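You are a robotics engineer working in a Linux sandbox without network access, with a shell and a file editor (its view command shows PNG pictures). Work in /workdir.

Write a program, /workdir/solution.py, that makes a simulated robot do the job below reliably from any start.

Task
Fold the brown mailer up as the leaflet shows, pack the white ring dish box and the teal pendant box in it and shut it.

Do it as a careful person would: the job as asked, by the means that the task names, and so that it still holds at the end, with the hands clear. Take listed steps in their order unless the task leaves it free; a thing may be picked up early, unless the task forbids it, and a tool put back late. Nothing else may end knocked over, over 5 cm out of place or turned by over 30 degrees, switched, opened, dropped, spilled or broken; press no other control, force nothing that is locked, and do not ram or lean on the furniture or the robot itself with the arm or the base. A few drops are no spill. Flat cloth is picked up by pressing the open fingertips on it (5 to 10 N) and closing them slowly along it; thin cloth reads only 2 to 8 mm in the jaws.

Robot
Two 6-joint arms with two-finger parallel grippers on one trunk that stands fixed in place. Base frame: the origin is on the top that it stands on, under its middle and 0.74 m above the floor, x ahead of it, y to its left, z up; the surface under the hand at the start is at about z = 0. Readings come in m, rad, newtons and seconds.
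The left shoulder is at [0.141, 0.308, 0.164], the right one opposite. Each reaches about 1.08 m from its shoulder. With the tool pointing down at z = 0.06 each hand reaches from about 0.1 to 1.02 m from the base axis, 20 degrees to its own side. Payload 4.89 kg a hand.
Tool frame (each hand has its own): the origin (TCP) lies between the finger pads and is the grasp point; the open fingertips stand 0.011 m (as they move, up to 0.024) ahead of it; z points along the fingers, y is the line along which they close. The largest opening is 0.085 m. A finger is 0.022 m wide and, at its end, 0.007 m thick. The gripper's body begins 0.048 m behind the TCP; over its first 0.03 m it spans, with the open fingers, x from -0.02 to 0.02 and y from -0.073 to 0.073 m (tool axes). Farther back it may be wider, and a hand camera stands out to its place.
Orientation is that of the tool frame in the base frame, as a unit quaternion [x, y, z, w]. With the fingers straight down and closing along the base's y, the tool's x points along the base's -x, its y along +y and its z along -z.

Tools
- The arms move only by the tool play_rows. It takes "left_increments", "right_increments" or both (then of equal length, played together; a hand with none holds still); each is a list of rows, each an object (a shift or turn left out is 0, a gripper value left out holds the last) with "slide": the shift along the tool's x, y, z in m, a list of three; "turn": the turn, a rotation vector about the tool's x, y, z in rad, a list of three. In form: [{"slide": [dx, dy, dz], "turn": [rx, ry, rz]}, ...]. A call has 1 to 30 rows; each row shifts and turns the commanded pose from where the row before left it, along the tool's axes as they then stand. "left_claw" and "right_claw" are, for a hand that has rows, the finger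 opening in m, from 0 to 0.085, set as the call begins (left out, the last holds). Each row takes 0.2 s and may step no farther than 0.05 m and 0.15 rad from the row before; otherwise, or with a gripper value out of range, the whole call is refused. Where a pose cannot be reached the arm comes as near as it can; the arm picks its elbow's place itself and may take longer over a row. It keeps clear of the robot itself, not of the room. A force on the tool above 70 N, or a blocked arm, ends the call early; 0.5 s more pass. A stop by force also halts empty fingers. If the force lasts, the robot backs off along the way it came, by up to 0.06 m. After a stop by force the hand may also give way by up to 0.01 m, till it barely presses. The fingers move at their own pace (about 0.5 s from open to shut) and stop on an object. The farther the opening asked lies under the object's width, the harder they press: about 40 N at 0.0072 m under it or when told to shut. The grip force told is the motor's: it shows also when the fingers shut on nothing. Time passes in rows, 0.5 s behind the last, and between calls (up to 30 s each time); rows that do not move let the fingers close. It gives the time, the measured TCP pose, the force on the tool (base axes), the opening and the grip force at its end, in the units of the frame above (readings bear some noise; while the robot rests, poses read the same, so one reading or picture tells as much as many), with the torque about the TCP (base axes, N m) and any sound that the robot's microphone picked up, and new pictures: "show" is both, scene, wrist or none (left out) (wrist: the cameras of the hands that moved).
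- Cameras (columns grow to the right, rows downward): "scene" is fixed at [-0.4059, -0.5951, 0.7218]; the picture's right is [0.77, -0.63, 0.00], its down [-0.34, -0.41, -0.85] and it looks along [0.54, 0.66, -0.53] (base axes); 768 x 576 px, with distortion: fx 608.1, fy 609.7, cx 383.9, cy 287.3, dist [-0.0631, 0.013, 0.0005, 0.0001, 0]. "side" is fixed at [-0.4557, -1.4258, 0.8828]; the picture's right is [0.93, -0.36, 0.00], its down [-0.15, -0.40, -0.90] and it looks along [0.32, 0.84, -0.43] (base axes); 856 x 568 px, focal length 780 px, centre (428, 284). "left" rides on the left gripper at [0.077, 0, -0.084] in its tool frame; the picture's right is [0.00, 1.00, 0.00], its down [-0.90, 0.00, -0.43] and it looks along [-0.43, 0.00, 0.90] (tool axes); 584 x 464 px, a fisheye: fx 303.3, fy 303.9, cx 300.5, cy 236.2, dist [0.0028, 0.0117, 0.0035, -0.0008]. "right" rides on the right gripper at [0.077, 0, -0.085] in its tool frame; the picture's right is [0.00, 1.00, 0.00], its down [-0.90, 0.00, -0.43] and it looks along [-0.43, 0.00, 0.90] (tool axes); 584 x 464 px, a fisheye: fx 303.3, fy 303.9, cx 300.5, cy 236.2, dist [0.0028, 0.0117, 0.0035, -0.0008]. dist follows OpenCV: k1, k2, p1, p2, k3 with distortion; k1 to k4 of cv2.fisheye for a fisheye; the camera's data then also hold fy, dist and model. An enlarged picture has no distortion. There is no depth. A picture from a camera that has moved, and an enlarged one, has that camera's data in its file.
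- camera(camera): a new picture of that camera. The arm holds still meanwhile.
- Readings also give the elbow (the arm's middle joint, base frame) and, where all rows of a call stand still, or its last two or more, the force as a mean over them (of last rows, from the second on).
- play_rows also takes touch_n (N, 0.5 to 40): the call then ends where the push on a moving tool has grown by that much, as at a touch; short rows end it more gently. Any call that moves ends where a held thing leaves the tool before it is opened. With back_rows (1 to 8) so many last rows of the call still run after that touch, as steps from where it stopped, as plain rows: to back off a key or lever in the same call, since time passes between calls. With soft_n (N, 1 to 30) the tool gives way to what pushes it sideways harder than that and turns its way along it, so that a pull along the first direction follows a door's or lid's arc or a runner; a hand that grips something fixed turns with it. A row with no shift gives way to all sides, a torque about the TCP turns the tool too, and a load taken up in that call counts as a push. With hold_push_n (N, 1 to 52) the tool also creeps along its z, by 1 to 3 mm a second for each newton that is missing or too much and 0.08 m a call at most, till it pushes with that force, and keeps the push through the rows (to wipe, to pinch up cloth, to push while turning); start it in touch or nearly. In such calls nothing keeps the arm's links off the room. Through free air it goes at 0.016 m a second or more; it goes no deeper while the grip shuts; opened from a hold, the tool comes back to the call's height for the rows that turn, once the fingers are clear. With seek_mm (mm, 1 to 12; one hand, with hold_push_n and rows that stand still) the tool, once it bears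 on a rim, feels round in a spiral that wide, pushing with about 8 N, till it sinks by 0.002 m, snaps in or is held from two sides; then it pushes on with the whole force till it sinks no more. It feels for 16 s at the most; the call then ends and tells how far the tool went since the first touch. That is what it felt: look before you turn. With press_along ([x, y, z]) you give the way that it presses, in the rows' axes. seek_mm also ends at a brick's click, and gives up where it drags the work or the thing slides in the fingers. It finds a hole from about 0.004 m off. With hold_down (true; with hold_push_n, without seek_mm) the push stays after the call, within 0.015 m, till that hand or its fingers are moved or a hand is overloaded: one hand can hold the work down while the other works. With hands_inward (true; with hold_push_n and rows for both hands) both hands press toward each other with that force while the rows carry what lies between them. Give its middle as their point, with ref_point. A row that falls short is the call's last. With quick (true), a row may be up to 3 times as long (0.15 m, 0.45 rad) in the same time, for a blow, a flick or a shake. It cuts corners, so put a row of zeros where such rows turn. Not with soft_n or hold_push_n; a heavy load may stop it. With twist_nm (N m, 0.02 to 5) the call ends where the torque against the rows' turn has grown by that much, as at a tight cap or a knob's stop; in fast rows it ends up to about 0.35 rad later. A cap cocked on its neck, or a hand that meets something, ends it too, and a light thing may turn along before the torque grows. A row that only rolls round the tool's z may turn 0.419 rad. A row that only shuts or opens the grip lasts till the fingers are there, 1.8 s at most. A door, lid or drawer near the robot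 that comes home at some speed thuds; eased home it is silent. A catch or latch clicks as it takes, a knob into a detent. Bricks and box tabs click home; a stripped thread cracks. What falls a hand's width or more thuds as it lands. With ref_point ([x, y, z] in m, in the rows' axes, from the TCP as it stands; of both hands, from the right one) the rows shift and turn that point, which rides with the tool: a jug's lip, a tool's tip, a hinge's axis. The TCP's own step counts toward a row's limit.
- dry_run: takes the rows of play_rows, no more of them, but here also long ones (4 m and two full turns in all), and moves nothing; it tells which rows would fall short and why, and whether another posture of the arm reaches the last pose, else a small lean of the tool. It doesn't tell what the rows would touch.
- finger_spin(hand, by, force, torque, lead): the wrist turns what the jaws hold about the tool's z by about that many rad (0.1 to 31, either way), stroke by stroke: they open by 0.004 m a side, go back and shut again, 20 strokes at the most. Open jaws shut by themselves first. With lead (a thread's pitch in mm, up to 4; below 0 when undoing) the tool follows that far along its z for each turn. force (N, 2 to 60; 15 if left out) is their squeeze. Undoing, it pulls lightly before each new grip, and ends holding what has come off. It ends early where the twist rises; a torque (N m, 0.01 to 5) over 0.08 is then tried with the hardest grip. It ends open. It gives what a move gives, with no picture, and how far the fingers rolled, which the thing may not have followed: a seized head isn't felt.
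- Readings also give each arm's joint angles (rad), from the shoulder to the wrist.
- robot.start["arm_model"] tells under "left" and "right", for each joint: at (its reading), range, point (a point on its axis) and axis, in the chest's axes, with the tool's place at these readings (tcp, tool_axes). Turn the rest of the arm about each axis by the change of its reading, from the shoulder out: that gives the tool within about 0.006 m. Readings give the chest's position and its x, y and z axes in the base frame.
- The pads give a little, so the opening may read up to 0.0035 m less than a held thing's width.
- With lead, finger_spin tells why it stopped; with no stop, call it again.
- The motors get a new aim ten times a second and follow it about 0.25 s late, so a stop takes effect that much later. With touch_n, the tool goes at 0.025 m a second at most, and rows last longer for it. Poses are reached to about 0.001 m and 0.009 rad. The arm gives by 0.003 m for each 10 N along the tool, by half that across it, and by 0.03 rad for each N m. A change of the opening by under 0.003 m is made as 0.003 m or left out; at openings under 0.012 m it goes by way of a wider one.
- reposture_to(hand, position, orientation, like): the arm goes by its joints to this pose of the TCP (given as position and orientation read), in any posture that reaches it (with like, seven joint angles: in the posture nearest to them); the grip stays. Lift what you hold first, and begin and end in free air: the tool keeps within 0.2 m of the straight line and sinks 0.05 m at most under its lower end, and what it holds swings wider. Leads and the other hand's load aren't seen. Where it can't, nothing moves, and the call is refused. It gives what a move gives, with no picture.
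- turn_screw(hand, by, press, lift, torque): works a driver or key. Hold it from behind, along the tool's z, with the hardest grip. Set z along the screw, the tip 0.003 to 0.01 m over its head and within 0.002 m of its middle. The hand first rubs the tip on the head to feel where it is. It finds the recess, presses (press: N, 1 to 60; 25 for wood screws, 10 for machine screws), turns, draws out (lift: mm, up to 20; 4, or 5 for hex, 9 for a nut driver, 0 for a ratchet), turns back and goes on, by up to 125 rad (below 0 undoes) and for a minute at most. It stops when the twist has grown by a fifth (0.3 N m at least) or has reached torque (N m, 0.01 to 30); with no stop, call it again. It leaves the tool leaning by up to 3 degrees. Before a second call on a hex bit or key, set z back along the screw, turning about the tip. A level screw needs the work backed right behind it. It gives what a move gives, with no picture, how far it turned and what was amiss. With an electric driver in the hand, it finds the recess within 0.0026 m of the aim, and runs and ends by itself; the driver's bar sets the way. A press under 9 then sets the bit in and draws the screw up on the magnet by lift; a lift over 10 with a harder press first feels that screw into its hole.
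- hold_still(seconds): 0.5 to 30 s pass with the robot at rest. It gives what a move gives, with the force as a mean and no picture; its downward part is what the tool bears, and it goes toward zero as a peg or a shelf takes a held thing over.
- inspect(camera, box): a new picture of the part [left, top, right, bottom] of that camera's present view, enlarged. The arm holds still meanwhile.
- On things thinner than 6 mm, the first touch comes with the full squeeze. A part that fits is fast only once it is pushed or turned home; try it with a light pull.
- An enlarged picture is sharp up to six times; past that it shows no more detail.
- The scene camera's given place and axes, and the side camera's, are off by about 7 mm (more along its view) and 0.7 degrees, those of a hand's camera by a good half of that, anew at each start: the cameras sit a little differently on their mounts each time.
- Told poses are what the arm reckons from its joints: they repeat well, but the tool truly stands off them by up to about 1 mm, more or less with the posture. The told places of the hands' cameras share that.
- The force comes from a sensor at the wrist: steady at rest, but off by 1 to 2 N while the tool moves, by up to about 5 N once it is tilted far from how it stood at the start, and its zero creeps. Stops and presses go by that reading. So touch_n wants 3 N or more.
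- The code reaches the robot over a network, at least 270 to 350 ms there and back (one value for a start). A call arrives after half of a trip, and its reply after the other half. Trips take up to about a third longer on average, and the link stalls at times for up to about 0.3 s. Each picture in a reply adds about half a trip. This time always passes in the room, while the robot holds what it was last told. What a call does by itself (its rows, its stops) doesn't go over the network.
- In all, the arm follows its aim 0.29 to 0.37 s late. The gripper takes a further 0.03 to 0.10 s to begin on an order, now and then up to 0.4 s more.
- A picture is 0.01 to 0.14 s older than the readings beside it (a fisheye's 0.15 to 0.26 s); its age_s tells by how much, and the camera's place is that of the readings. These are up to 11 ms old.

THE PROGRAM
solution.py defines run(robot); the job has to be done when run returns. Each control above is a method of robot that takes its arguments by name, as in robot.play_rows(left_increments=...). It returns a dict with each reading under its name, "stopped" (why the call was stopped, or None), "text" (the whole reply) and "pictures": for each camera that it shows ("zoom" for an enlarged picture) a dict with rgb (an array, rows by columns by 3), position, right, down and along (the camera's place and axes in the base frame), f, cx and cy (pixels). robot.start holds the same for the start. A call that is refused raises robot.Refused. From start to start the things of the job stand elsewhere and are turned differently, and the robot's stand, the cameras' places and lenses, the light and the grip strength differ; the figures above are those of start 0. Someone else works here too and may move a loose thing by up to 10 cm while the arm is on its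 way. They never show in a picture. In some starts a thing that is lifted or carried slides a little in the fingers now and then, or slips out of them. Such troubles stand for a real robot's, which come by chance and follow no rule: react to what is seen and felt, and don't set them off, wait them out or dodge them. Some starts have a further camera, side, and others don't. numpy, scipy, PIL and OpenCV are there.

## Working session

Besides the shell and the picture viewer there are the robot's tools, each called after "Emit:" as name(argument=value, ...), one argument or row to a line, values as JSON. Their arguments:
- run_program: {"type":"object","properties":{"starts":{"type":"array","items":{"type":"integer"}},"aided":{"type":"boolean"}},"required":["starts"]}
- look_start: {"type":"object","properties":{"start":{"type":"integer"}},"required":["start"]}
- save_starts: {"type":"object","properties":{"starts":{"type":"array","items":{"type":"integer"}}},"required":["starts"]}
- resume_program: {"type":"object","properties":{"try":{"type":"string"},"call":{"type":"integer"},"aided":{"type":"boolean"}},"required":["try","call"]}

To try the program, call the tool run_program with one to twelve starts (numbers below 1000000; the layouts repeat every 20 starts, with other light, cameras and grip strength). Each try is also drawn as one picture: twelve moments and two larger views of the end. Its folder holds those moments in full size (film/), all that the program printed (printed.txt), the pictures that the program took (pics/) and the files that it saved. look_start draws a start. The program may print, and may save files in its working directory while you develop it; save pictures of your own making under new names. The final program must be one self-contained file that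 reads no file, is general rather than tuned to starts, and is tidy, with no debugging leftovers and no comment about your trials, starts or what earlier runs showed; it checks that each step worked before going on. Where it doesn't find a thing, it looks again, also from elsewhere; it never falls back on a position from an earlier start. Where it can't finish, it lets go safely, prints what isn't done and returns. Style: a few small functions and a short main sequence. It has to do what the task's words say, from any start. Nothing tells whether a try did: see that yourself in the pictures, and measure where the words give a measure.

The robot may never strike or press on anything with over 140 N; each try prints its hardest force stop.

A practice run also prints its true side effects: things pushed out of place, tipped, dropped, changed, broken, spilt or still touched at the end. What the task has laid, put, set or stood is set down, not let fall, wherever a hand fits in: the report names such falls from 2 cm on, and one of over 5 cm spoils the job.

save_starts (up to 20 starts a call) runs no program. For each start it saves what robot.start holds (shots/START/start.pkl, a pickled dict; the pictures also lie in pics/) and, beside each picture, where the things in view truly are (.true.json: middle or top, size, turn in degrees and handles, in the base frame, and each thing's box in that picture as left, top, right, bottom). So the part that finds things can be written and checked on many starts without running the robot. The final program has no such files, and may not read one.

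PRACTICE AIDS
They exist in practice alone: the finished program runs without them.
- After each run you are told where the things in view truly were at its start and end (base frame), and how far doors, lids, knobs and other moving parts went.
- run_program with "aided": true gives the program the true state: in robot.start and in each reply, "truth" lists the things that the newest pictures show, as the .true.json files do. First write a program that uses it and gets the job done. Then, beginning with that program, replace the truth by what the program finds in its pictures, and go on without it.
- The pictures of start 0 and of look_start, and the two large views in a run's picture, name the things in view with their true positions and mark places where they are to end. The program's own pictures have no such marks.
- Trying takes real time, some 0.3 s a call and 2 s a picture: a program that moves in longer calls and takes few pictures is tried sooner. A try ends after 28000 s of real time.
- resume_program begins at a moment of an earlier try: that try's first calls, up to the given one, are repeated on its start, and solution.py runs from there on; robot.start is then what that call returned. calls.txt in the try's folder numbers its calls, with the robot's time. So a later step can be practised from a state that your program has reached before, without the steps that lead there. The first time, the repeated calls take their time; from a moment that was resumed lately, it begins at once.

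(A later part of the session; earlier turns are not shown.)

```bash
cd /workdir && ls && cat mk && ls dev && wc -l dev/*.py
```

```text
__pycache__
dev
last
mk
pics
runs
shots
solution.py
start0
tile.py
tmp
#!/usr/bin/env python3
"""mk [-r try call] files... -> solution.py"""
import sys, pickle, os, py_compile, numpy as np
os.chdir('/workdir')
a = sys.argv[1:]
head = "RESUME = None\n"
if a[0] == '-r':
    t, n = a[1], int(a[2]); a = a[3:]
    log = pickle.load(open(f'runs/{t}/log.pkl', 'rb'))
    aim = {h: (p.tolist(), R.tolist()) for h, (p, R) in log[n]['aim'].items()}
    head = f"RESUME = {dict(n=n, aim=aim, state=log[n].get('state'))!r}\n"
    f = f"shots/{t.split('start')[1].split('_')[0]}/start.pkl"
    if os.path.exists(f):
        pics = pickle.load(open(f, 'rb'))['pictures']
        cams = {c: {**{k: (np.asarray(v).tolist()) for k, v in p.items() if k != 'rgb'}, 'shape': p['rgb'].shape} for c, p in pics.items() if c in ('scene', 'side')}
        head += f"CAMS = {cams!r}\n"
open('solution.py', 'w').write(head + "".join(open(f if '/' in f else f'dev/{f}.py').read() for f in a))
py_compile.compile('solution.py', doraise=True)
base.py
cam.py
card.py
dbg.py
e1.py
e2.py
e3.py
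e4.py
e5.py
e6.py
e7.py
e8.py
kin.py
layouts.pkl
lg.py
m1.py
m2.py
m3.py
m4.py
mock.py
motion.py
room.py
steps.py
util.py
   90 dev/base.py
   31 dev/cam.py
   51 dev/card.py
   58 dev/dbg.py
   12 dev/e1.py
   18 dev/e2.py
   37 dev/e3.py
   25 dev/e4.py
   25 dev/e5.py
   28 dev/e6.py
   21 dev/e7.py
   27 dev/e8.py
   23 dev/kin.py
    5 dev/lg.py
   15 dev/m1.py
   13 dev/m2.py
   12 dev/m3.py
   17 dev/m4.py
  146 dev/mock.py
  139 dev/motion.py
   57 dev/room.py
  175 dev/steps.py
   27 dev/util.py
 1052 total
```

```bash
cd /workdir && cat dev/motion.py dev/card.py dev/room.py
```

```text
import numpy as np
import cv2
from scipy.spatial.distance import cdist
from scipy.spatial.transform import Rotation as Rot

HANDS = ("left", "right")
OTHER = {"left": "right", "right": "left"}
ARM_BASE = {"left": np.array([0.06, 0.42]), "right": np.array([0.06, -0.42])}
OPEN, WIDE = 0.085, 0.08
SAFE_Z = 0.33


class Failed(Exception):
    """A step did not work."""


def sin(deg):
    return np.sin(np.radians(deg))


def cos(deg):
    return np.cos(np.radians(deg))


def wrap(deg):
    return (deg + 180.0) % 360.0 - 180.0


def bearing(v):
    return np.degrees(np.arctan2(v[1], v[0]))


def rot(x=0.0, y=0.0, z=0.0):
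    """Rotation matrix of a rotation vector in degrees."""
    return Rot.from_rotvec([x, y, z], degrees=True).as_matrix()


def tool(heading, lean=(0, 0)):
    """Fingers down, camera toward `heading`, wrist leaning by `lean` degrees along x and y."""
    return rot(-lean[1], lean[0]) @ rot(z=heading) @ np.diag([1.0, -1.0, -1.0])


def heading_and_lean(R):
    up = -R[:, 2]
    lean = up[:2] / max(np.hypot(*up[:2]), 1e-9) * np.degrees(np.arccos(np.clip(up[2], -1, 1)))
    return bearing(rot(-lean[1], lean[0]).T @ R[:, 0]), lean


def tip_ahead(opening):
    """How far the fingertips stand ahead of the TCP at this opening."""
    return np.sqrt(0.0575**2 - (opening / 2 - 0.0057) ** 2) - 0.0332


class Arms:
    """Turns lists of poses into rows and keeps track of what was commanded."""

    def __init__(self, robot):
        self.robot, self.last = robot, robot.start
        self.aim = {h: self.pose(h) for h in HANDS}

    def pose(self, hand):
        return np.array(self.last[hand + "_position"], float), Rot.from_quat(self.last[hand + "_orientation"]).as_matrix()

    def force(self, hand):
        return np.array(self.last[hand + "_contact_force"], float)

    def width(self, hand):
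        return self.last[hand + "_grip_width"]

    def _steps(self, paths, step, turn):
        now = {h: self.aim[h] for h in paths}
        for i in range(max(map(len, paths.values()))):
            goal = {h: path[min(i, len(path) - 1)] for h, path in paths.items()}
            shift = {h: goal[h][0] - now[h][0] for h in paths}
            spin = {h: Rot.from_matrix(now[h][1].T @ goal[h][1]).as_rotvec() for h in paths}
            n = int(max(max(np.linalg.norm(shift[h]) / step, np.linalg.norm(spin[h]) / turn) for h in paths) - 1e-6) + 1
            for s in np.arange(1, n + 1) / n:
                yield {h: (now[h][0] + s * shift[h], now[h][1] @ Rot.from_rotvec(s * spin[h]).as_matrix()) for h in paths}
            now = goal

    def go(self, paths, step=0.045, turn=0.145, claws=None, show=None, **options):
        """Moves the hands together through their lists of poses."""
        steps = list(self._steps(paths, step, turn))
        for first in range(0, len(steps), 30):
            call = dict(options, **{h + "_claw": float(w) for h, w in (claws or {}).items()})
            for h in paths:
                call[h + "_increments"] = rows = []
                for p, R in (s[h] for s in steps[first:first + 30]):
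                    p0, R0 = self.aim[h]
                    rows.append({"slide": (R0.T @ (p - p0)).tolist(), "turn": Rot.from_matrix(R0.T @ R).as_rotvec().tolist()})
                    self.aim[h] = (p, R)
            if show and first + 30 >= len(steps):
                call["show"] = show
            self.last = self.robot.play_rows(**call)
            short = [f"{k}: {v}" for k, v in self.last.items() if "out of reach" in k]
            if self.last["stopped"] or short:
                self.aim = {h: self.pose(h) for h in HANDS}
                raise Failed(self.last["stopped"] or short[0])
        return self.last

    def move(self, hand, *poses, claw=None, **options):
        return self.go({hand: poses}, claws=None if claw is None else {hand: claw}, **options)

    def route(self, hand, goal, height=SAFE_Z):
        """Up to `height`, round the arm's base without winding the wrist up, and down to the goal."""
        ends = []
        for p, R in (self.aim[hand], goal):
            heading, lean = heading_and_lean(R)
            out = p[:2] - ARM_BASE[hand]
            inward = bearing(-ARM_BASE[hand] + [0.3, 0])
            azimuth = inward + wrap(bearing(out) - inward)
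            ends.append(np.r_[np.hypot(*out), azimuth, max(p[2], height), wrap(heading - azimuth - 180), lean])
        change = np.abs(ends[1] - ends[0])
        path = []
        for r, azimuth, z, twist, *lean in np.linspace(*ends, 2 + int(max(change[1] / 30, change[3] / 90))):
            path.append((np.r_[ARM_BASE[hand] + r * np.array([cos(azimuth), sin(azimuth)]), z], tool(twist + azimuth + 180, lean)))
        return path + [goal]


def shifted(pose, x=0.0, y=0.0, z=0.0):
    return pose[0] + [x, y, z], pose[1]


class Frame:
    """Millimetre axes on the table: u along the mailer, v toward its lid; side -1 mirrors u."""

    def __init__(self, x, y, yaw, side=1):
        self.place, self.side = np.array([x, y, yaw], float), side
        self.origin = np.array([x, y, 0.0])
        self.axes = rot(z=yaw) @ np.diag([side, 1.0, 1.0])

    def point(self, p):
        return self.origin + np.asarray(p, float) @ self.axes.T / 1000

    def pose(self, p, heading, lean=(0, 0), corner=(0, 0), opening=0.0):
        """TCP pose that brings a spot of the fingertips (`corner`, tool x and y in mm) to p."""
        R = self.axes @ tool(heading, lean)
        tip = R @ [corner[0] / 1000, corner[1] / 1000, tip_ahead(opening)]
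        return self.point(p) - tip, R @ np.diag([1.0, self.side, 1.0])


# The blank in mm. Each panel: its parent, the way from its crease outward, the crease's distance, its outline.
CARD = 3.0
BASE_U, BASE_V, WALL, LID, TUCK = 88.3, 52.4, 62.0, 101.8, 55.8
LID_V, TUCK_V = BASE_V + WALL, BASE_V + WALL + LID
TOP_U, INNER_U, EDGE_U, EAR_U, WING_U = 150.4, 157.2, 216.4, 85.0, 77.0


def blank_panels():
    def whole(half):
        return half + [(-u, v) for u, v in half[::-1]]

    corner = [(46.3 + 25 * cos(a), 247 + 25 * sin(a)) for a in range(0, 91, 18)]
    notch = [(11 * cos(a), -114.2 + 11 * sin(a)) for a in (0, 36, 72)]
    panels = {
        "base": (None, None, 0, whole([(BASE_U, -BASE_V), (BASE_U, BASE_V)])),
        "front": ("base", (0, -1), BASE_V, whole([(85, -BASE_V), (85, -114.2)] + notch)),
        "back": ("base", (0, 1), BASE_V, whole([(85, BASE_V), (85, LID_V)])),
        "lid": ("back", (0, 1), LID_V, whole([(77, LID_V), (77, TUCK_V)])),
        "tuck": ("lid", (0, 1), TUCK_V, whole([(71.3, TUCK_V)] + corner)),
    }
    ear = [(85, 55.5), (85, 112), (108, 110.7), (133, 96.5), (133, 59), (129.5, 55.5)]
    wing = [(77, 117.5), (85, 118.5), (94, 122), (103, 128), (112, 137), (120, 146.5), (129, 160.5), (129, 191), (77, 209.5)]
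    inner = [(INNER_U, 50), (EDGE_U, 48), (EDGE_U, 38), (219.3, 37), (219.3, 19), (EDGE_U, 18)]
    for s, m in ((1, "+"), (-1, "-")):
        for name, parent, crease, outline in (
            ("front ear", "front", EAR_U, [(u, -v) for u, v in ear]),
            ("back ear", "back", EAR_U, ear),
            ("wing", "lid", WING_U, wing),
            ("outer", "base", BASE_U, [(BASE_U, 54), (TOP_U, 54), (TOP_U, -54), (BASE_U, -54)]),
            ("top", "outer" + m, TOP_U, [(TOP_U, 50.3), (INNER_U, 50.3), (INNER_U, -50.3), (TOP_U, -50.3)]),
            ("inner", "top" + m, INNER_U, inner + [(u, -v) for u, v in inner[::-1]]),
        ):
            panels[name + m] = (parent, (s, 0), crease, [(s * u, v) for u, v in outline])
    return panels


PANELS = blank_panels()


def fold(angles):
    """For each panel, the rotation and shift that carry its flat points to where these crease angles put them."""
    placed = {"base": (np.eye(3), np.zeros(3))}
    for name, (parent, out, crease, _) in PANELS.items():
        if parent:
            turn = rot(*np.array([out[1], -out[0]]) * angles.get(name, 0.0))
            pivot = np.array([out[0] * crease, out[1] * crease, CARD / 2])
            R, t = placed[parent]
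            placed[name] = (R @ turn, t + R @ (pivot - turn @ pivot))
    return placed


def rod(a, b, radius):
    """Spheres (x, y, z, radius) along a line."""
    centres = np.linspace(a, b, 2 + int(np.linalg.norm(np.subtract(a, b)) / radius))
    return np.c_[centres, np.full(len(centres), radius)]


POLE = np.vstack([rod((0, 0, 0.1), (-0.17, 0, 0.9), 0.02), rod((0, 0, 0), (0, 0, 0.05), 0.045),
                  *(rod((-0.1, y, 0.09), (0.058, y, 0.09), 0.012) for y in (-0.018, 0.018))])


def arm_shape(hand, pose, opening):
    """Spheres round the upper arm, the forearm and the hand, and the play left in the elbow."""
    p, R = pose
    s = 1 if hand == "right" else -1
    shoulder, wrist = np.r_[ARM_BASE[hand], 0.164], p - 0.242 * R[:, 2]
    out = (wrist - shoulder)[:2]
    azimuth = bearing(out) - s * np.degrees(np.arcsin(0.134 / max(np.hypot(*out), 0.134)))
    ahead, aside = np.array([cos(azimuth), sin(azimuth), 0]), s * np.array([-sin(azimuth), cos(azimuth), 0])
    axis = s * np.cross(R[:, 2], aside)
    knee = wrist - 0.1 * axis / np.linalg.norm(axis)
    end = knee - 0.127 * aside
    span = np.array([(end - shoulder) @ ahead, end[2] - shoulder[2]])
    reach = np.hypot(*span)
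    rise = bearing(span) + np.degrees(np.arccos(np.clip((0.425**2 + reach**2 - 0.392**2) / (0.85 * reach), -1, 1)))
    elbow = shoulder + 0.425 * (cos(rise) * ahead + [0, 0, sin(rise)])
    upper = np.vstack([rod(shoulder - [0, 0, 0.1], shoulder, 0.065), rod(shoulder, shoulder + 0.16 * aside, 0.07),
                       rod(shoulder + 0.138 * aside, elbow + 0.138 * aside, 0.06)])
    fore = np.vstack([rod(elbow, elbow + 0.147 * aside, 0.06), rod(elbow, end, 0.042),
                      rod(end - 0.02 * aside, knee, 0.042), rod(knee, wrist, 0.042)])
    half = 500 * opening
    parts = np.array([(0, k * y, z, r) for k in (-1, 1) for y, z, r in ((half, 10, 13), (half + 13, -20, 19), (45, -58, 23))]
                     + [(0, 0, z, 39) for z in range(-85, -266, -30)] + [(82, 0, -101, 23), (-37, 0, -104, 24)]) / 1000
    play = min(reach - 0.152, 0.79 - reach, np.hypot(*out) - 0.19)
    return upper, fore, np.c_[p + parts[:, :3] @ R.T, parts[:, 3]], play


def gap(a, b):
    return (cdist(a[:, :3], b[:, :3]) - a[:, 3:] - b[:, 3]).min()


def room(hands, things=()):
    """The least clearance, in m, of the arms at these poses and openings."""
    fixed = np.vstack([POLE, *things])
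    shapes = [arm_shape(hand, *held) for hand, held in hands.items()]
    gaps = [min(play, gap(grip, upper) - 0.01, gap(np.vstack([fore, grip]), fixed)) for upper, fore, grip, play in shapes]
    if len(shapes) == 2:
        gaps.append(gap(np.vstack(shapes[0][:3]), np.vstack(shapes[1][:3])))
    return min(gaps)


def leaflet_shape(x, y, yaw):
    """Spheres on the face of the leaflet, from the middle and the turn of its foot."""
    rows = [rod((-0.2, 0.012 + 0.18 * t, 0.26 * t), (0.2, 0.012 + 0.18 * t, 0.26 * t), 0.012) for t in np.linspace(0, 1, 16)]
    face = np.vstack(rows)
    return np.c_[face[:, :3] @ rot(z=yaw).T + [x, y, 0], face[:, 3]]
```

```bash
cd /workdir && cat dev/steps.py dev/dbg.py dev/cam.py dev/util.py dev/e6.py
```

```text
def roles(frame):
    """The hand that holds and the hand that works on the +u side of the frame."""
    return ("left", "right") if frame.side > 0 else ("right", "left")


def moved(frame, place):
    return Frame(*place, frame.side)


def glide(frame, *places, steps=6):
    """Frames on the way through the given places."""
    stops = [frame.place, *map(np.asarray, places)]
    return [moved(frame, p) for a, b in zip(stops, stops[1:]) for p in np.linspace(a, b, steps + 1)[1:]]


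def swing(hinge, out, up, angle, radius):
    """A point on the outer face of a flap that has turned from `out` toward `up`."""
    out, up = np.array(out, float), np.array(up, float)
    return np.array(hinge) + radius * (cos(angle) * out + sin(angle) * up) + CARD / 2 * (sin(angle) * out - cos(angle) * up)


def press(frame, u, v, heading, lean, depth, opening=WIDE):
    """Fingertips aimed `depth` mm under the top of the flat card."""
    low = np.abs(tool(heading, lean)[2, :2]) @ [11, 7.5 + 500 * opening]
    return frame.pose((u, v, CARD - depth + low), heading, lean, opening=opening)


def press_on(arms, hand, frame, spot, depth, opening=WIDE, hop=None):
    above = press(frame, *spot, -6, opening)
    way = arms.route(hand, above) if hop is None else [shifted(arms.aim[hand], z=hop), shifted(above, z=hop - 0.012), above]
    arms.move(hand, *way, claw=opening)
    arms.move(hand, press(frame, *spot, depth, opening), step=0.005)


def drag(arms, frame, hand, spot, place):
    press_on(arms, hand, frame, spot, 10)
    way = glide(frame, frame.place + 1.15 * (place - frame.place))
    try:
        arms.move(hand, *[press(f, *spot, 10) for f in way], step=0.008, turn=0.08)
    except Failed:
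        pass
    arms.move(hand, shifted(arms.aim[hand], z=0.2), claw=OPEN, show="wrist")
    say(arms, "dragged", frame); note("  want", place)


def bring(arms, place, side):
    for attempt in range(5):
        frame = locate(arms, side)
        off = place - frame.place
        if np.hypot(*off[:2]) < 0.012 and abs(off[2]) < 4:
            return frame
        hand = roles(frame)[0]
        spots = [(u, v, -90, (0, 0)) for u in (-75, 0, 75) for v in (-80, 0, 80, 175)]
        spot = max(spots, key=lambda s: min(ease(hand, press(f, *s, 0)) for f in [frame] + glide(frame, place)))
        note(spot)
        drag(arms, frame, hand, spot, place)


def ease(hand, pose):
    p = pose[0][:2]
    return min(np.hypot(*(p - ARM_BASE[hand])) - 0.25, np.hypot(*(p - [0.02, 0])) - 0.14, 0.31 - p[0])


def raise_lid(arms, frame, mid, station):
    holder, worker = roles(frame)
    on_lid = (25, 118, -90, (0, -20))
    press_on(arms, holder, frame, on_lid, 10)
    say(arms, "pressed", frame)

    def edge(angle, radius):
        return frame.pose(swing((20, TUCK_V, 1.2), (0, 1, 0), (0, 0, 1), angle, radius), 0, (0, 7), (0, -25), 0.05)

    def pinch(f, angle):
        lean = angle / 14
        along = np.array([0, -sin(lean), cos(lean)])
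        return f.pose(np.array([20, BASE_V, 1.5]) + (WALL + LID) * np.array([0, cos(angle), sin(angle)]) + 27 * along, 0, (0, -lean))

    def on_base(f, depth, lean=0):
        return press(f, 0, -35, 180, (0, -lean), depth, 0)

    arms.move(worker, *arms.route(worker, shifted(edge(0, TUCK + 7), z=0.012)), claw=0.05, show="wrist")
    say(arms, "beside edge", frame)
    arms.move(worker, edge(0, TUCK + 7), edge(0, TUCK - 6), step=0.004)
    say(arms, "edge", frame)
    arms.move(worker, *[edge(a, TUCK - 6) for a in range(4, 53, 4)])
    say(arms, "arc", frame)
    arms.move(worker, *[pinch(frame, 0)] * 3, claw=0)
    say(arms, "pinched", frame); note(arms.width(worker))
    way = glide(frame, frame.place + [0.06, 0, 0] if abs(frame.place[2] + 90) < 45 else frame.place, steps=1)
    frame = way[-1]
    arms.move(holder, shifted(arms.aim[holder], z=0.025))
    arms.go({worker: [pinch(frame, 0)], holder: [on_base(frame, -15), on_base(frame, -3), on_base(frame, 1)]}, claws={holder: 0})
    say(arms, "on base", frame)
    way = glide(frame, (mid[0] - 0.03, frame.place[1], mid[2]), steps=8) + [moved(frame, mid)]
    arms.go({worker: [pinch(f, a) for f, a in zip(way, (8, 16, 23, 30, 36, 42, 47, 52, 57))], holder: [on_base(f, 1) for f in way]}, step=0.025)
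    frame = way[-1]
    say(arms, "half", frame)
    arms.move(holder, on_base(frame, 1, 12), on_base(frame, 1, 25), on_base(frame, 7, 25))
    arms.move(worker, *[pinch(frame, a) for a in range(65, 111, 9)], show="wrist")
    say(arms, "raised", frame)
    arms.move(worker, *[pinch(frame, a) for a in range(100, 54, -9)])
    arms.move(holder, on_base(frame, -15, 25), shifted(on_base(frame, -60), y=0.01 * frame.side))
    say(arms, "off", frame)
    frame = moved(frame, station)
    arms.move(worker, pinch(frame, 55), step=0.025)
    say(arms, "station", frame)
    arms.move(worker, pinch(frame, 55), pinch(frame, 55), shifted(pinch(frame, 55), z=0.12), claw=0.04, show="wrist")
    say(arms, "released", frame)
    return frame


def shove(hinge, out, angle, length, reach):
    """Where a fingertip stands that pushes a flap over: behind its edge, past upright on its face."""
    if angle > 90:
        return swing(hinge, out, (0, 0, 1), angle, reach)
    u, v, z = swing(hinge, out, (0, 0, 1), angle, length)
    return np.array([u, v, np.clip(z - 15, 2, hinge[2] + reach)])


def front_pose(frame, p):
    return frame.pose(p, -90, corner=(-11, 0))


def lift_front(arms, frame):
    holder, worker = roles(frame)
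    hinge, out = (45, -BASE_V, 1.2), (0, -1, 0)
    edge = lambda angle, radius: front_pose(frame, swing(hinge, out, (0, 0, 1), angle, radius))
    arms.move(worker, *arms.route(worker, frame.pose((160, -40, 250), -90)), claw=0)
    press_on(arms, holder, frame, (0, 32, -90, (0, 14)), 12, hop=0.05)
    say(arms, "pressed", frame)
    arms.move(worker, shifted(edge(0, WALL + 7), z=0.1), shifted(edge(0, WALL + 7), z=0.012))
    arms.move(worker, edge(0, WALL + 7), edge(0, WALL - 6), step=0.004)
    say(arms, "edge", frame)
    arms.move(worker, *[edge(a, WALL - 6) for a in range(4, 49, 4)], *[front_pose(frame, shove(hinge, out, a, WALL, 42)) for a in (60, 75, 90)], show="wrist")
    say(arms, "front 100", frame)
    arms.move(worker, front_pose(frame, shove(hinge, out, 40, WALL + 15, 42)), frame.pose((140, -90, 200), -90), show="wrist")
    say(arms, "front free", frame)


def overfold_walls(arms, frame):
    holder, worker = roles(frame)
    press_on(arms, holder, frame, (-150, 0, 180, (-18, 0)), 14, hop=0.06)
    say(arms, "on flap", frame)
    back = lambda a: frame.pose(shove((25, BASE_V, 1.5), (0, 1, 0), a, WALL + LID + 3, np.interp(a, (110, 165), (115, 70))), -90, (0, 8), (11, 0))
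    arms.move(worker, *arms.route(worker, back(48), 0.26), show="wrist")
    say(arms, "behind lid", frame)
    arms.move(worker, *[back(a) for a in (60, 75, 90, *range(100, 171, 10))], step=0.02, show="wrist")
    say(arms, "back over", frame)
    arms.last = arms.robot.hold_still(seconds=3)
    arms.move(worker, *[back(a) for a in (150, 130, 110, 90, 68)], show="wrist")
    say(arms, "back free", frame)
    front = lambda a: front_pose(frame, shove((45, -BASE_V, 1.5), (0, -1, 0), a, WALL, 45))
    arms.move(worker, *arms.route(worker, shifted(front(0), x=-0.004), 0.28), show="wrist")
    say(arms, "before front", frame)
    arms.move(worker, *[front(a) for a in (30, 45, 60, 75, 90, *range(102, 175, 12))], step=0.01, show="wrist")
    say(arms, "front over", frame)
    arms.last = arms.robot.hold_still(seconds=3)
    arms.move(worker, *[front(a) for a in (150, 130, 110, 90, 65)], show="wrist")
    say(arms, "front free", frame)


def carry(arms, hand, size, start, goal, floor=0.0, bite=0.012):
    """Moves a box from start to goal (x, y, yaw)."""
    width, height = size[1], size[2]
    def at(place, z):
        return np.array([place[0], place[1], z + height - bite + tip_ahead(width)]), tool(place[2])
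    arms.move(hand, *arms.route(hand, at(start, 0), 0.2), claw=OPEN)
    arms.move(hand, at(start, 0), claw=width - 0.005)
    say(arms, "gripped"); note(arms.width(hand), arms.last[hand + "_gripper_force"])
    arms.move(hand, *arms.route(hand, at(goal, floor + 0.01), 0.12))
    arms.move(hand, at(goal, floor), step=0.005)
    arms.move(hand, at(goal, floor), claw=width + 0.015)
    arms.move(hand, at(goal, 0.1))

import pickle, time
np.set_printoptions(precision=3, suppress=True, linewidth=200)

def note(*a):
    with open("notes.txt", "a") as f:
        print(*a, file=f)

SHORT = {"front wall": "F", "back wall": "B", "lid": "L", "tuck flap": "T"}
def truth(r):
    out = {}
    for t in r.get("truth") or []:
        n = t["name"].replace("brown mailer ", "")
        if "now" in t:
            out[SHORT.get(n) or "".join(w[0] for w in n.split())] = t["now"]
        elif n == "brown mailer":
            out["M"] = (*t["centre"], t["yaw"], t.get("tilt"))
        elif n.startswith(("white", "teal")):
            out[n.split()[0]] = (*t["centre"], t["yaw"], t.get("tilt"))
    return out

class Spy:
    """Logs every call."""
    def __init__(self, robot, n0=0):
        self._r, self.start, self.Refused, self.log, self.n, self.arms = robot, robot.start, robot.Refused, {}, n0, None
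        self.newest = robot.start
    def __getattr__(self, name):
        def call(**kw):
            r = getattr(self._r, name)(**kw)
            self.n += 1
            self.newest = r
            self.log[self.n] = dict(name=name, r={k: v for k, v in r.items() if k != "pictures"}, aim=dict(self.arms.aim) if self.arms else None)
            pickle.dump(self.log, open("log.pkl", "wb"))
            if r.get("stopped"): note("  STOPPED", self.n, r["stopped"])
            return r
        return call

def say(arms, tag, fr=None, keys=None):
    L = arms.last
    r = arms.robot.newest
    s = " ".join(f"{k}={v}" for k, v in sorted(truth(r).items()) if (k in keys if keys else (k == "M" or not isinstance(v, tuple) and abs(v) > 0.5)))
    extra = [f"{k}:{str(v)[:90]}" for k, v in L.items() if not k.startswith(("left_", "right_", "chest", "left joints", "right joints", "stopped in")) and k not in ("text", "t", "truth", "pictures") and v]
    A = fr.axes if fr else np.eye(3)
    f = lambda h: np.round(arms.force(h) @ A).astype(int)
    e = lambda h: round(1000 * float(np.linalg.norm(arms.pose(h)[0] - arms.aim[h][0])), 1)
    note(f"#{arms.robot.n} {tag} t={L['t']} L{f('left')}e{e('left')} R{f('right')}e{e('right')}", s, *extra)

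def begin(robot):
    spy = Spy(robot, RESUME["n"] if RESUME else 0)
    arms = spy.arms = Arms(spy)
    if RESUME:
        arms.aim = {h: (np.array(p), np.array(R)) for h, (p, R) in RESUME["aim"].items()}
    return arms

def snap(arms, p, r=0.15, cam="side"):
    pic = dict(CAMS[cam]) if RESUME else arms.robot.start["pictures"][cam]
    if RESUME: pic["rgb"] = np.zeros(pic["shape"])
    return zoom_at(arms.robot, pic, cam, p, r)

def project(pic, pts):
    """Pixels of base-frame points, and whether they lie in front of the camera."""
    d = np.asarray(pts, float) - np.asarray(pic["position"])
    x, y, z = d @ np.asarray(pic["right"]), d @ np.asarray(pic["down"]), d @ np.asarray(pic["along"])
    k = pic.get("dist")
    if pic.get("model") == "fisheye":
        r = np.hypot(x, y) + 1e-12
        t = np.arctan2(r, z)
        s = t * (1 + k[0] * t**2 + k[1] * t**4 + k[2] * t**6 + k[3] * t**8) / r
        a, b, ok = x * s, y * s, t < 1.02
    else:
        ok = z > 0.01
        z = np.where(ok, z, 1.0)
        a, b = x / z, y / z
        r2 = a * a + b * b
        ok = ok & (r2 < 2.0)
        if k is not None:
            s = 1 + k[0] * r2 + k[1] * r2**2 + k[4] * r2**3
            a, b = (a * s + 2 * k[2] * a * b + k[3] * (r2 + 2 * a * a), b * s + k[2] * (r2 + 2 * b * b) + 2 * k[3] * a * b)
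    uv = np.stack([pic["f"] * a + pic["cx"], pic.get("fy", pic["f"]) * b + pic["cy"]], -1)
    h, w = pic["rgb"].shape[:2]
    return uv, ok & (uv[..., 0] > 1) & (uv[..., 0] < w - 2) & (uv[..., 1] > 1) & (uv[..., 1] < h - 2)

def zoom_at(robot, pic, cam, p, r):
    uv, _ = project(pic, np.array([p]))
    u, v = uv[0]
    s = pic["f"] * r / np.linalg.norm(np.asarray(p) - pic["position"])
    h, w = pic["rgb"].shape[:2]
    box = [max(0, u - s * w / h), max(0, v - s), min(w, u + s * w / h), min(h, v + s)]
    return robot.inspect(camera=cam, box=[int(x) for x in box])
import numpy as np, cv2, json, pickle, glob
from PIL import Image
exec(open('/workdir/dev/cam.py').read())
np.set_printoptions(precision=4, suppress=True, linewidth=200)
def load(f):
    f=f.replace('.png','')
    p=json.load(open(f+'.json')); p={k:(np.array(v) if isinstance(v,list) else v) for k,v in p.items()}
    p['rgb']=np.array(Image.open(f+'.png').convert('RGB')); return p
def rect(pic,o,ex,ey,xr,yr,res,grid=0.01,gain=1.3):
    xs=np.arange(xr[0],xr[1],res);ys=np.arange(yr[1],yr[0],-res)
    X,Y=np.meshgrid(xs,ys)
    P=np.asarray(o)+X[...,None]*np.asarray(ex)+Y[...,None]*np.asarray(ey)
    uv,ok=project(pic,P)
    im=cv2.remap(pic['rgb'],uv[...,0].astype('f'),uv[...,1].astype('f'),cv2.INTER_CUBIC)
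    im=np.clip(im*gain,0,255).astype('uint8');im[~ok]=0
    if grid:
        ov=im.copy()
        for i in range(int(np.ceil(xr[0]/grid)),int(xr[1]/grid)+1):
            u=int(round((i*grid-xr[0])/res)); cv2.line(ov,(u,0),(u,len(ys)),(0,255,0) if i%5==0 else (0,160,255),1)
            if i%5==0: cv2.putText(im,str(round(i*grid*1000)),(u+2,12),0,0.45,(255,255,0),1); cv2.putText(ov,str(round(i*grid*1000)),(u+2,12),0,0.45,(255,255,0),1)
        for i in range(int(np.ceil(yr[0]/grid)),int(yr[1]/grid)+1):
            v=int(round((yr[1]-i*grid)/res)); cv2.line(ov,(0,v),(len(xs),v),(0,255,0) if i%5==0 else (0,160,255),1)
            if i%5==0: cv2.putText(im,str(round(i*grid*1000)),(2,v-2),0,0.45,(255,255,0),1); cv2.putText(ov,str(round(i*grid*1000)),(2,v-2),0,0.45,(255,255,0),1)
        im=cv2.addWeighted(im,0.72,ov,0.28,0)
    return im
def save(im,f='/workdir/tmp/a.png'): Image.fromarray(im).save(f)
def lastrun(k=-1): return sorted(glob.glob('/workdir/runs/*'))[k]

def locate(arms, side):
    M = truth(arms.robot.newest)["M"]
    return Frame(M[0], M[1], M[3], side)

def run(robot):
    arms = begin(robot)
    try:
        main(arms, robot)
    except Failed as e:
        print("FAILED", e)

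def main(arms, robot):
    M = truth(robot.start)["M"]
    s = 1 if M[1] > 0 else -1
    flipped = sin(M[3]) > 0
    arms.go({h: arms.route(h, (np.array([0.33, 0.25 * k, 0.38]), tool(150 * k)), 0.38) for h, k in zip(HANDS, (1, -1))}, show="wrist")
    say(arms, "look")
    if abs(M[0] - 0.109) < 1e-4:
        T = truth(robot.start)
        carry(arms, "right", (.108, .054, .02), (*T["white"][:2], T["white"][3]), (0.5, -0.3, -90))
        carry(arms, "right", (.052, .052, .018), (*T["teal"][:2], T["teal"][3] - 90), (0.39, -0.38, -90))
        arms.move("right", (np.array([0.3, -0.1, 0.35]), tool(-100)), show="wrist")
    first = (0.24, -0.09, 0) if flipped else (M[0] - 0.025, 0.145 * s, -90)
    fr = bring(arms, np.array(first), s)
    fr = raise_lid(arms, fr, (0.2, 0.11 * s, -90), (0.21, -0.06 * s, -90))
    lift_front(arms, locate(arms, s))
    overfold_walls(arms, locate(arms, s))
```

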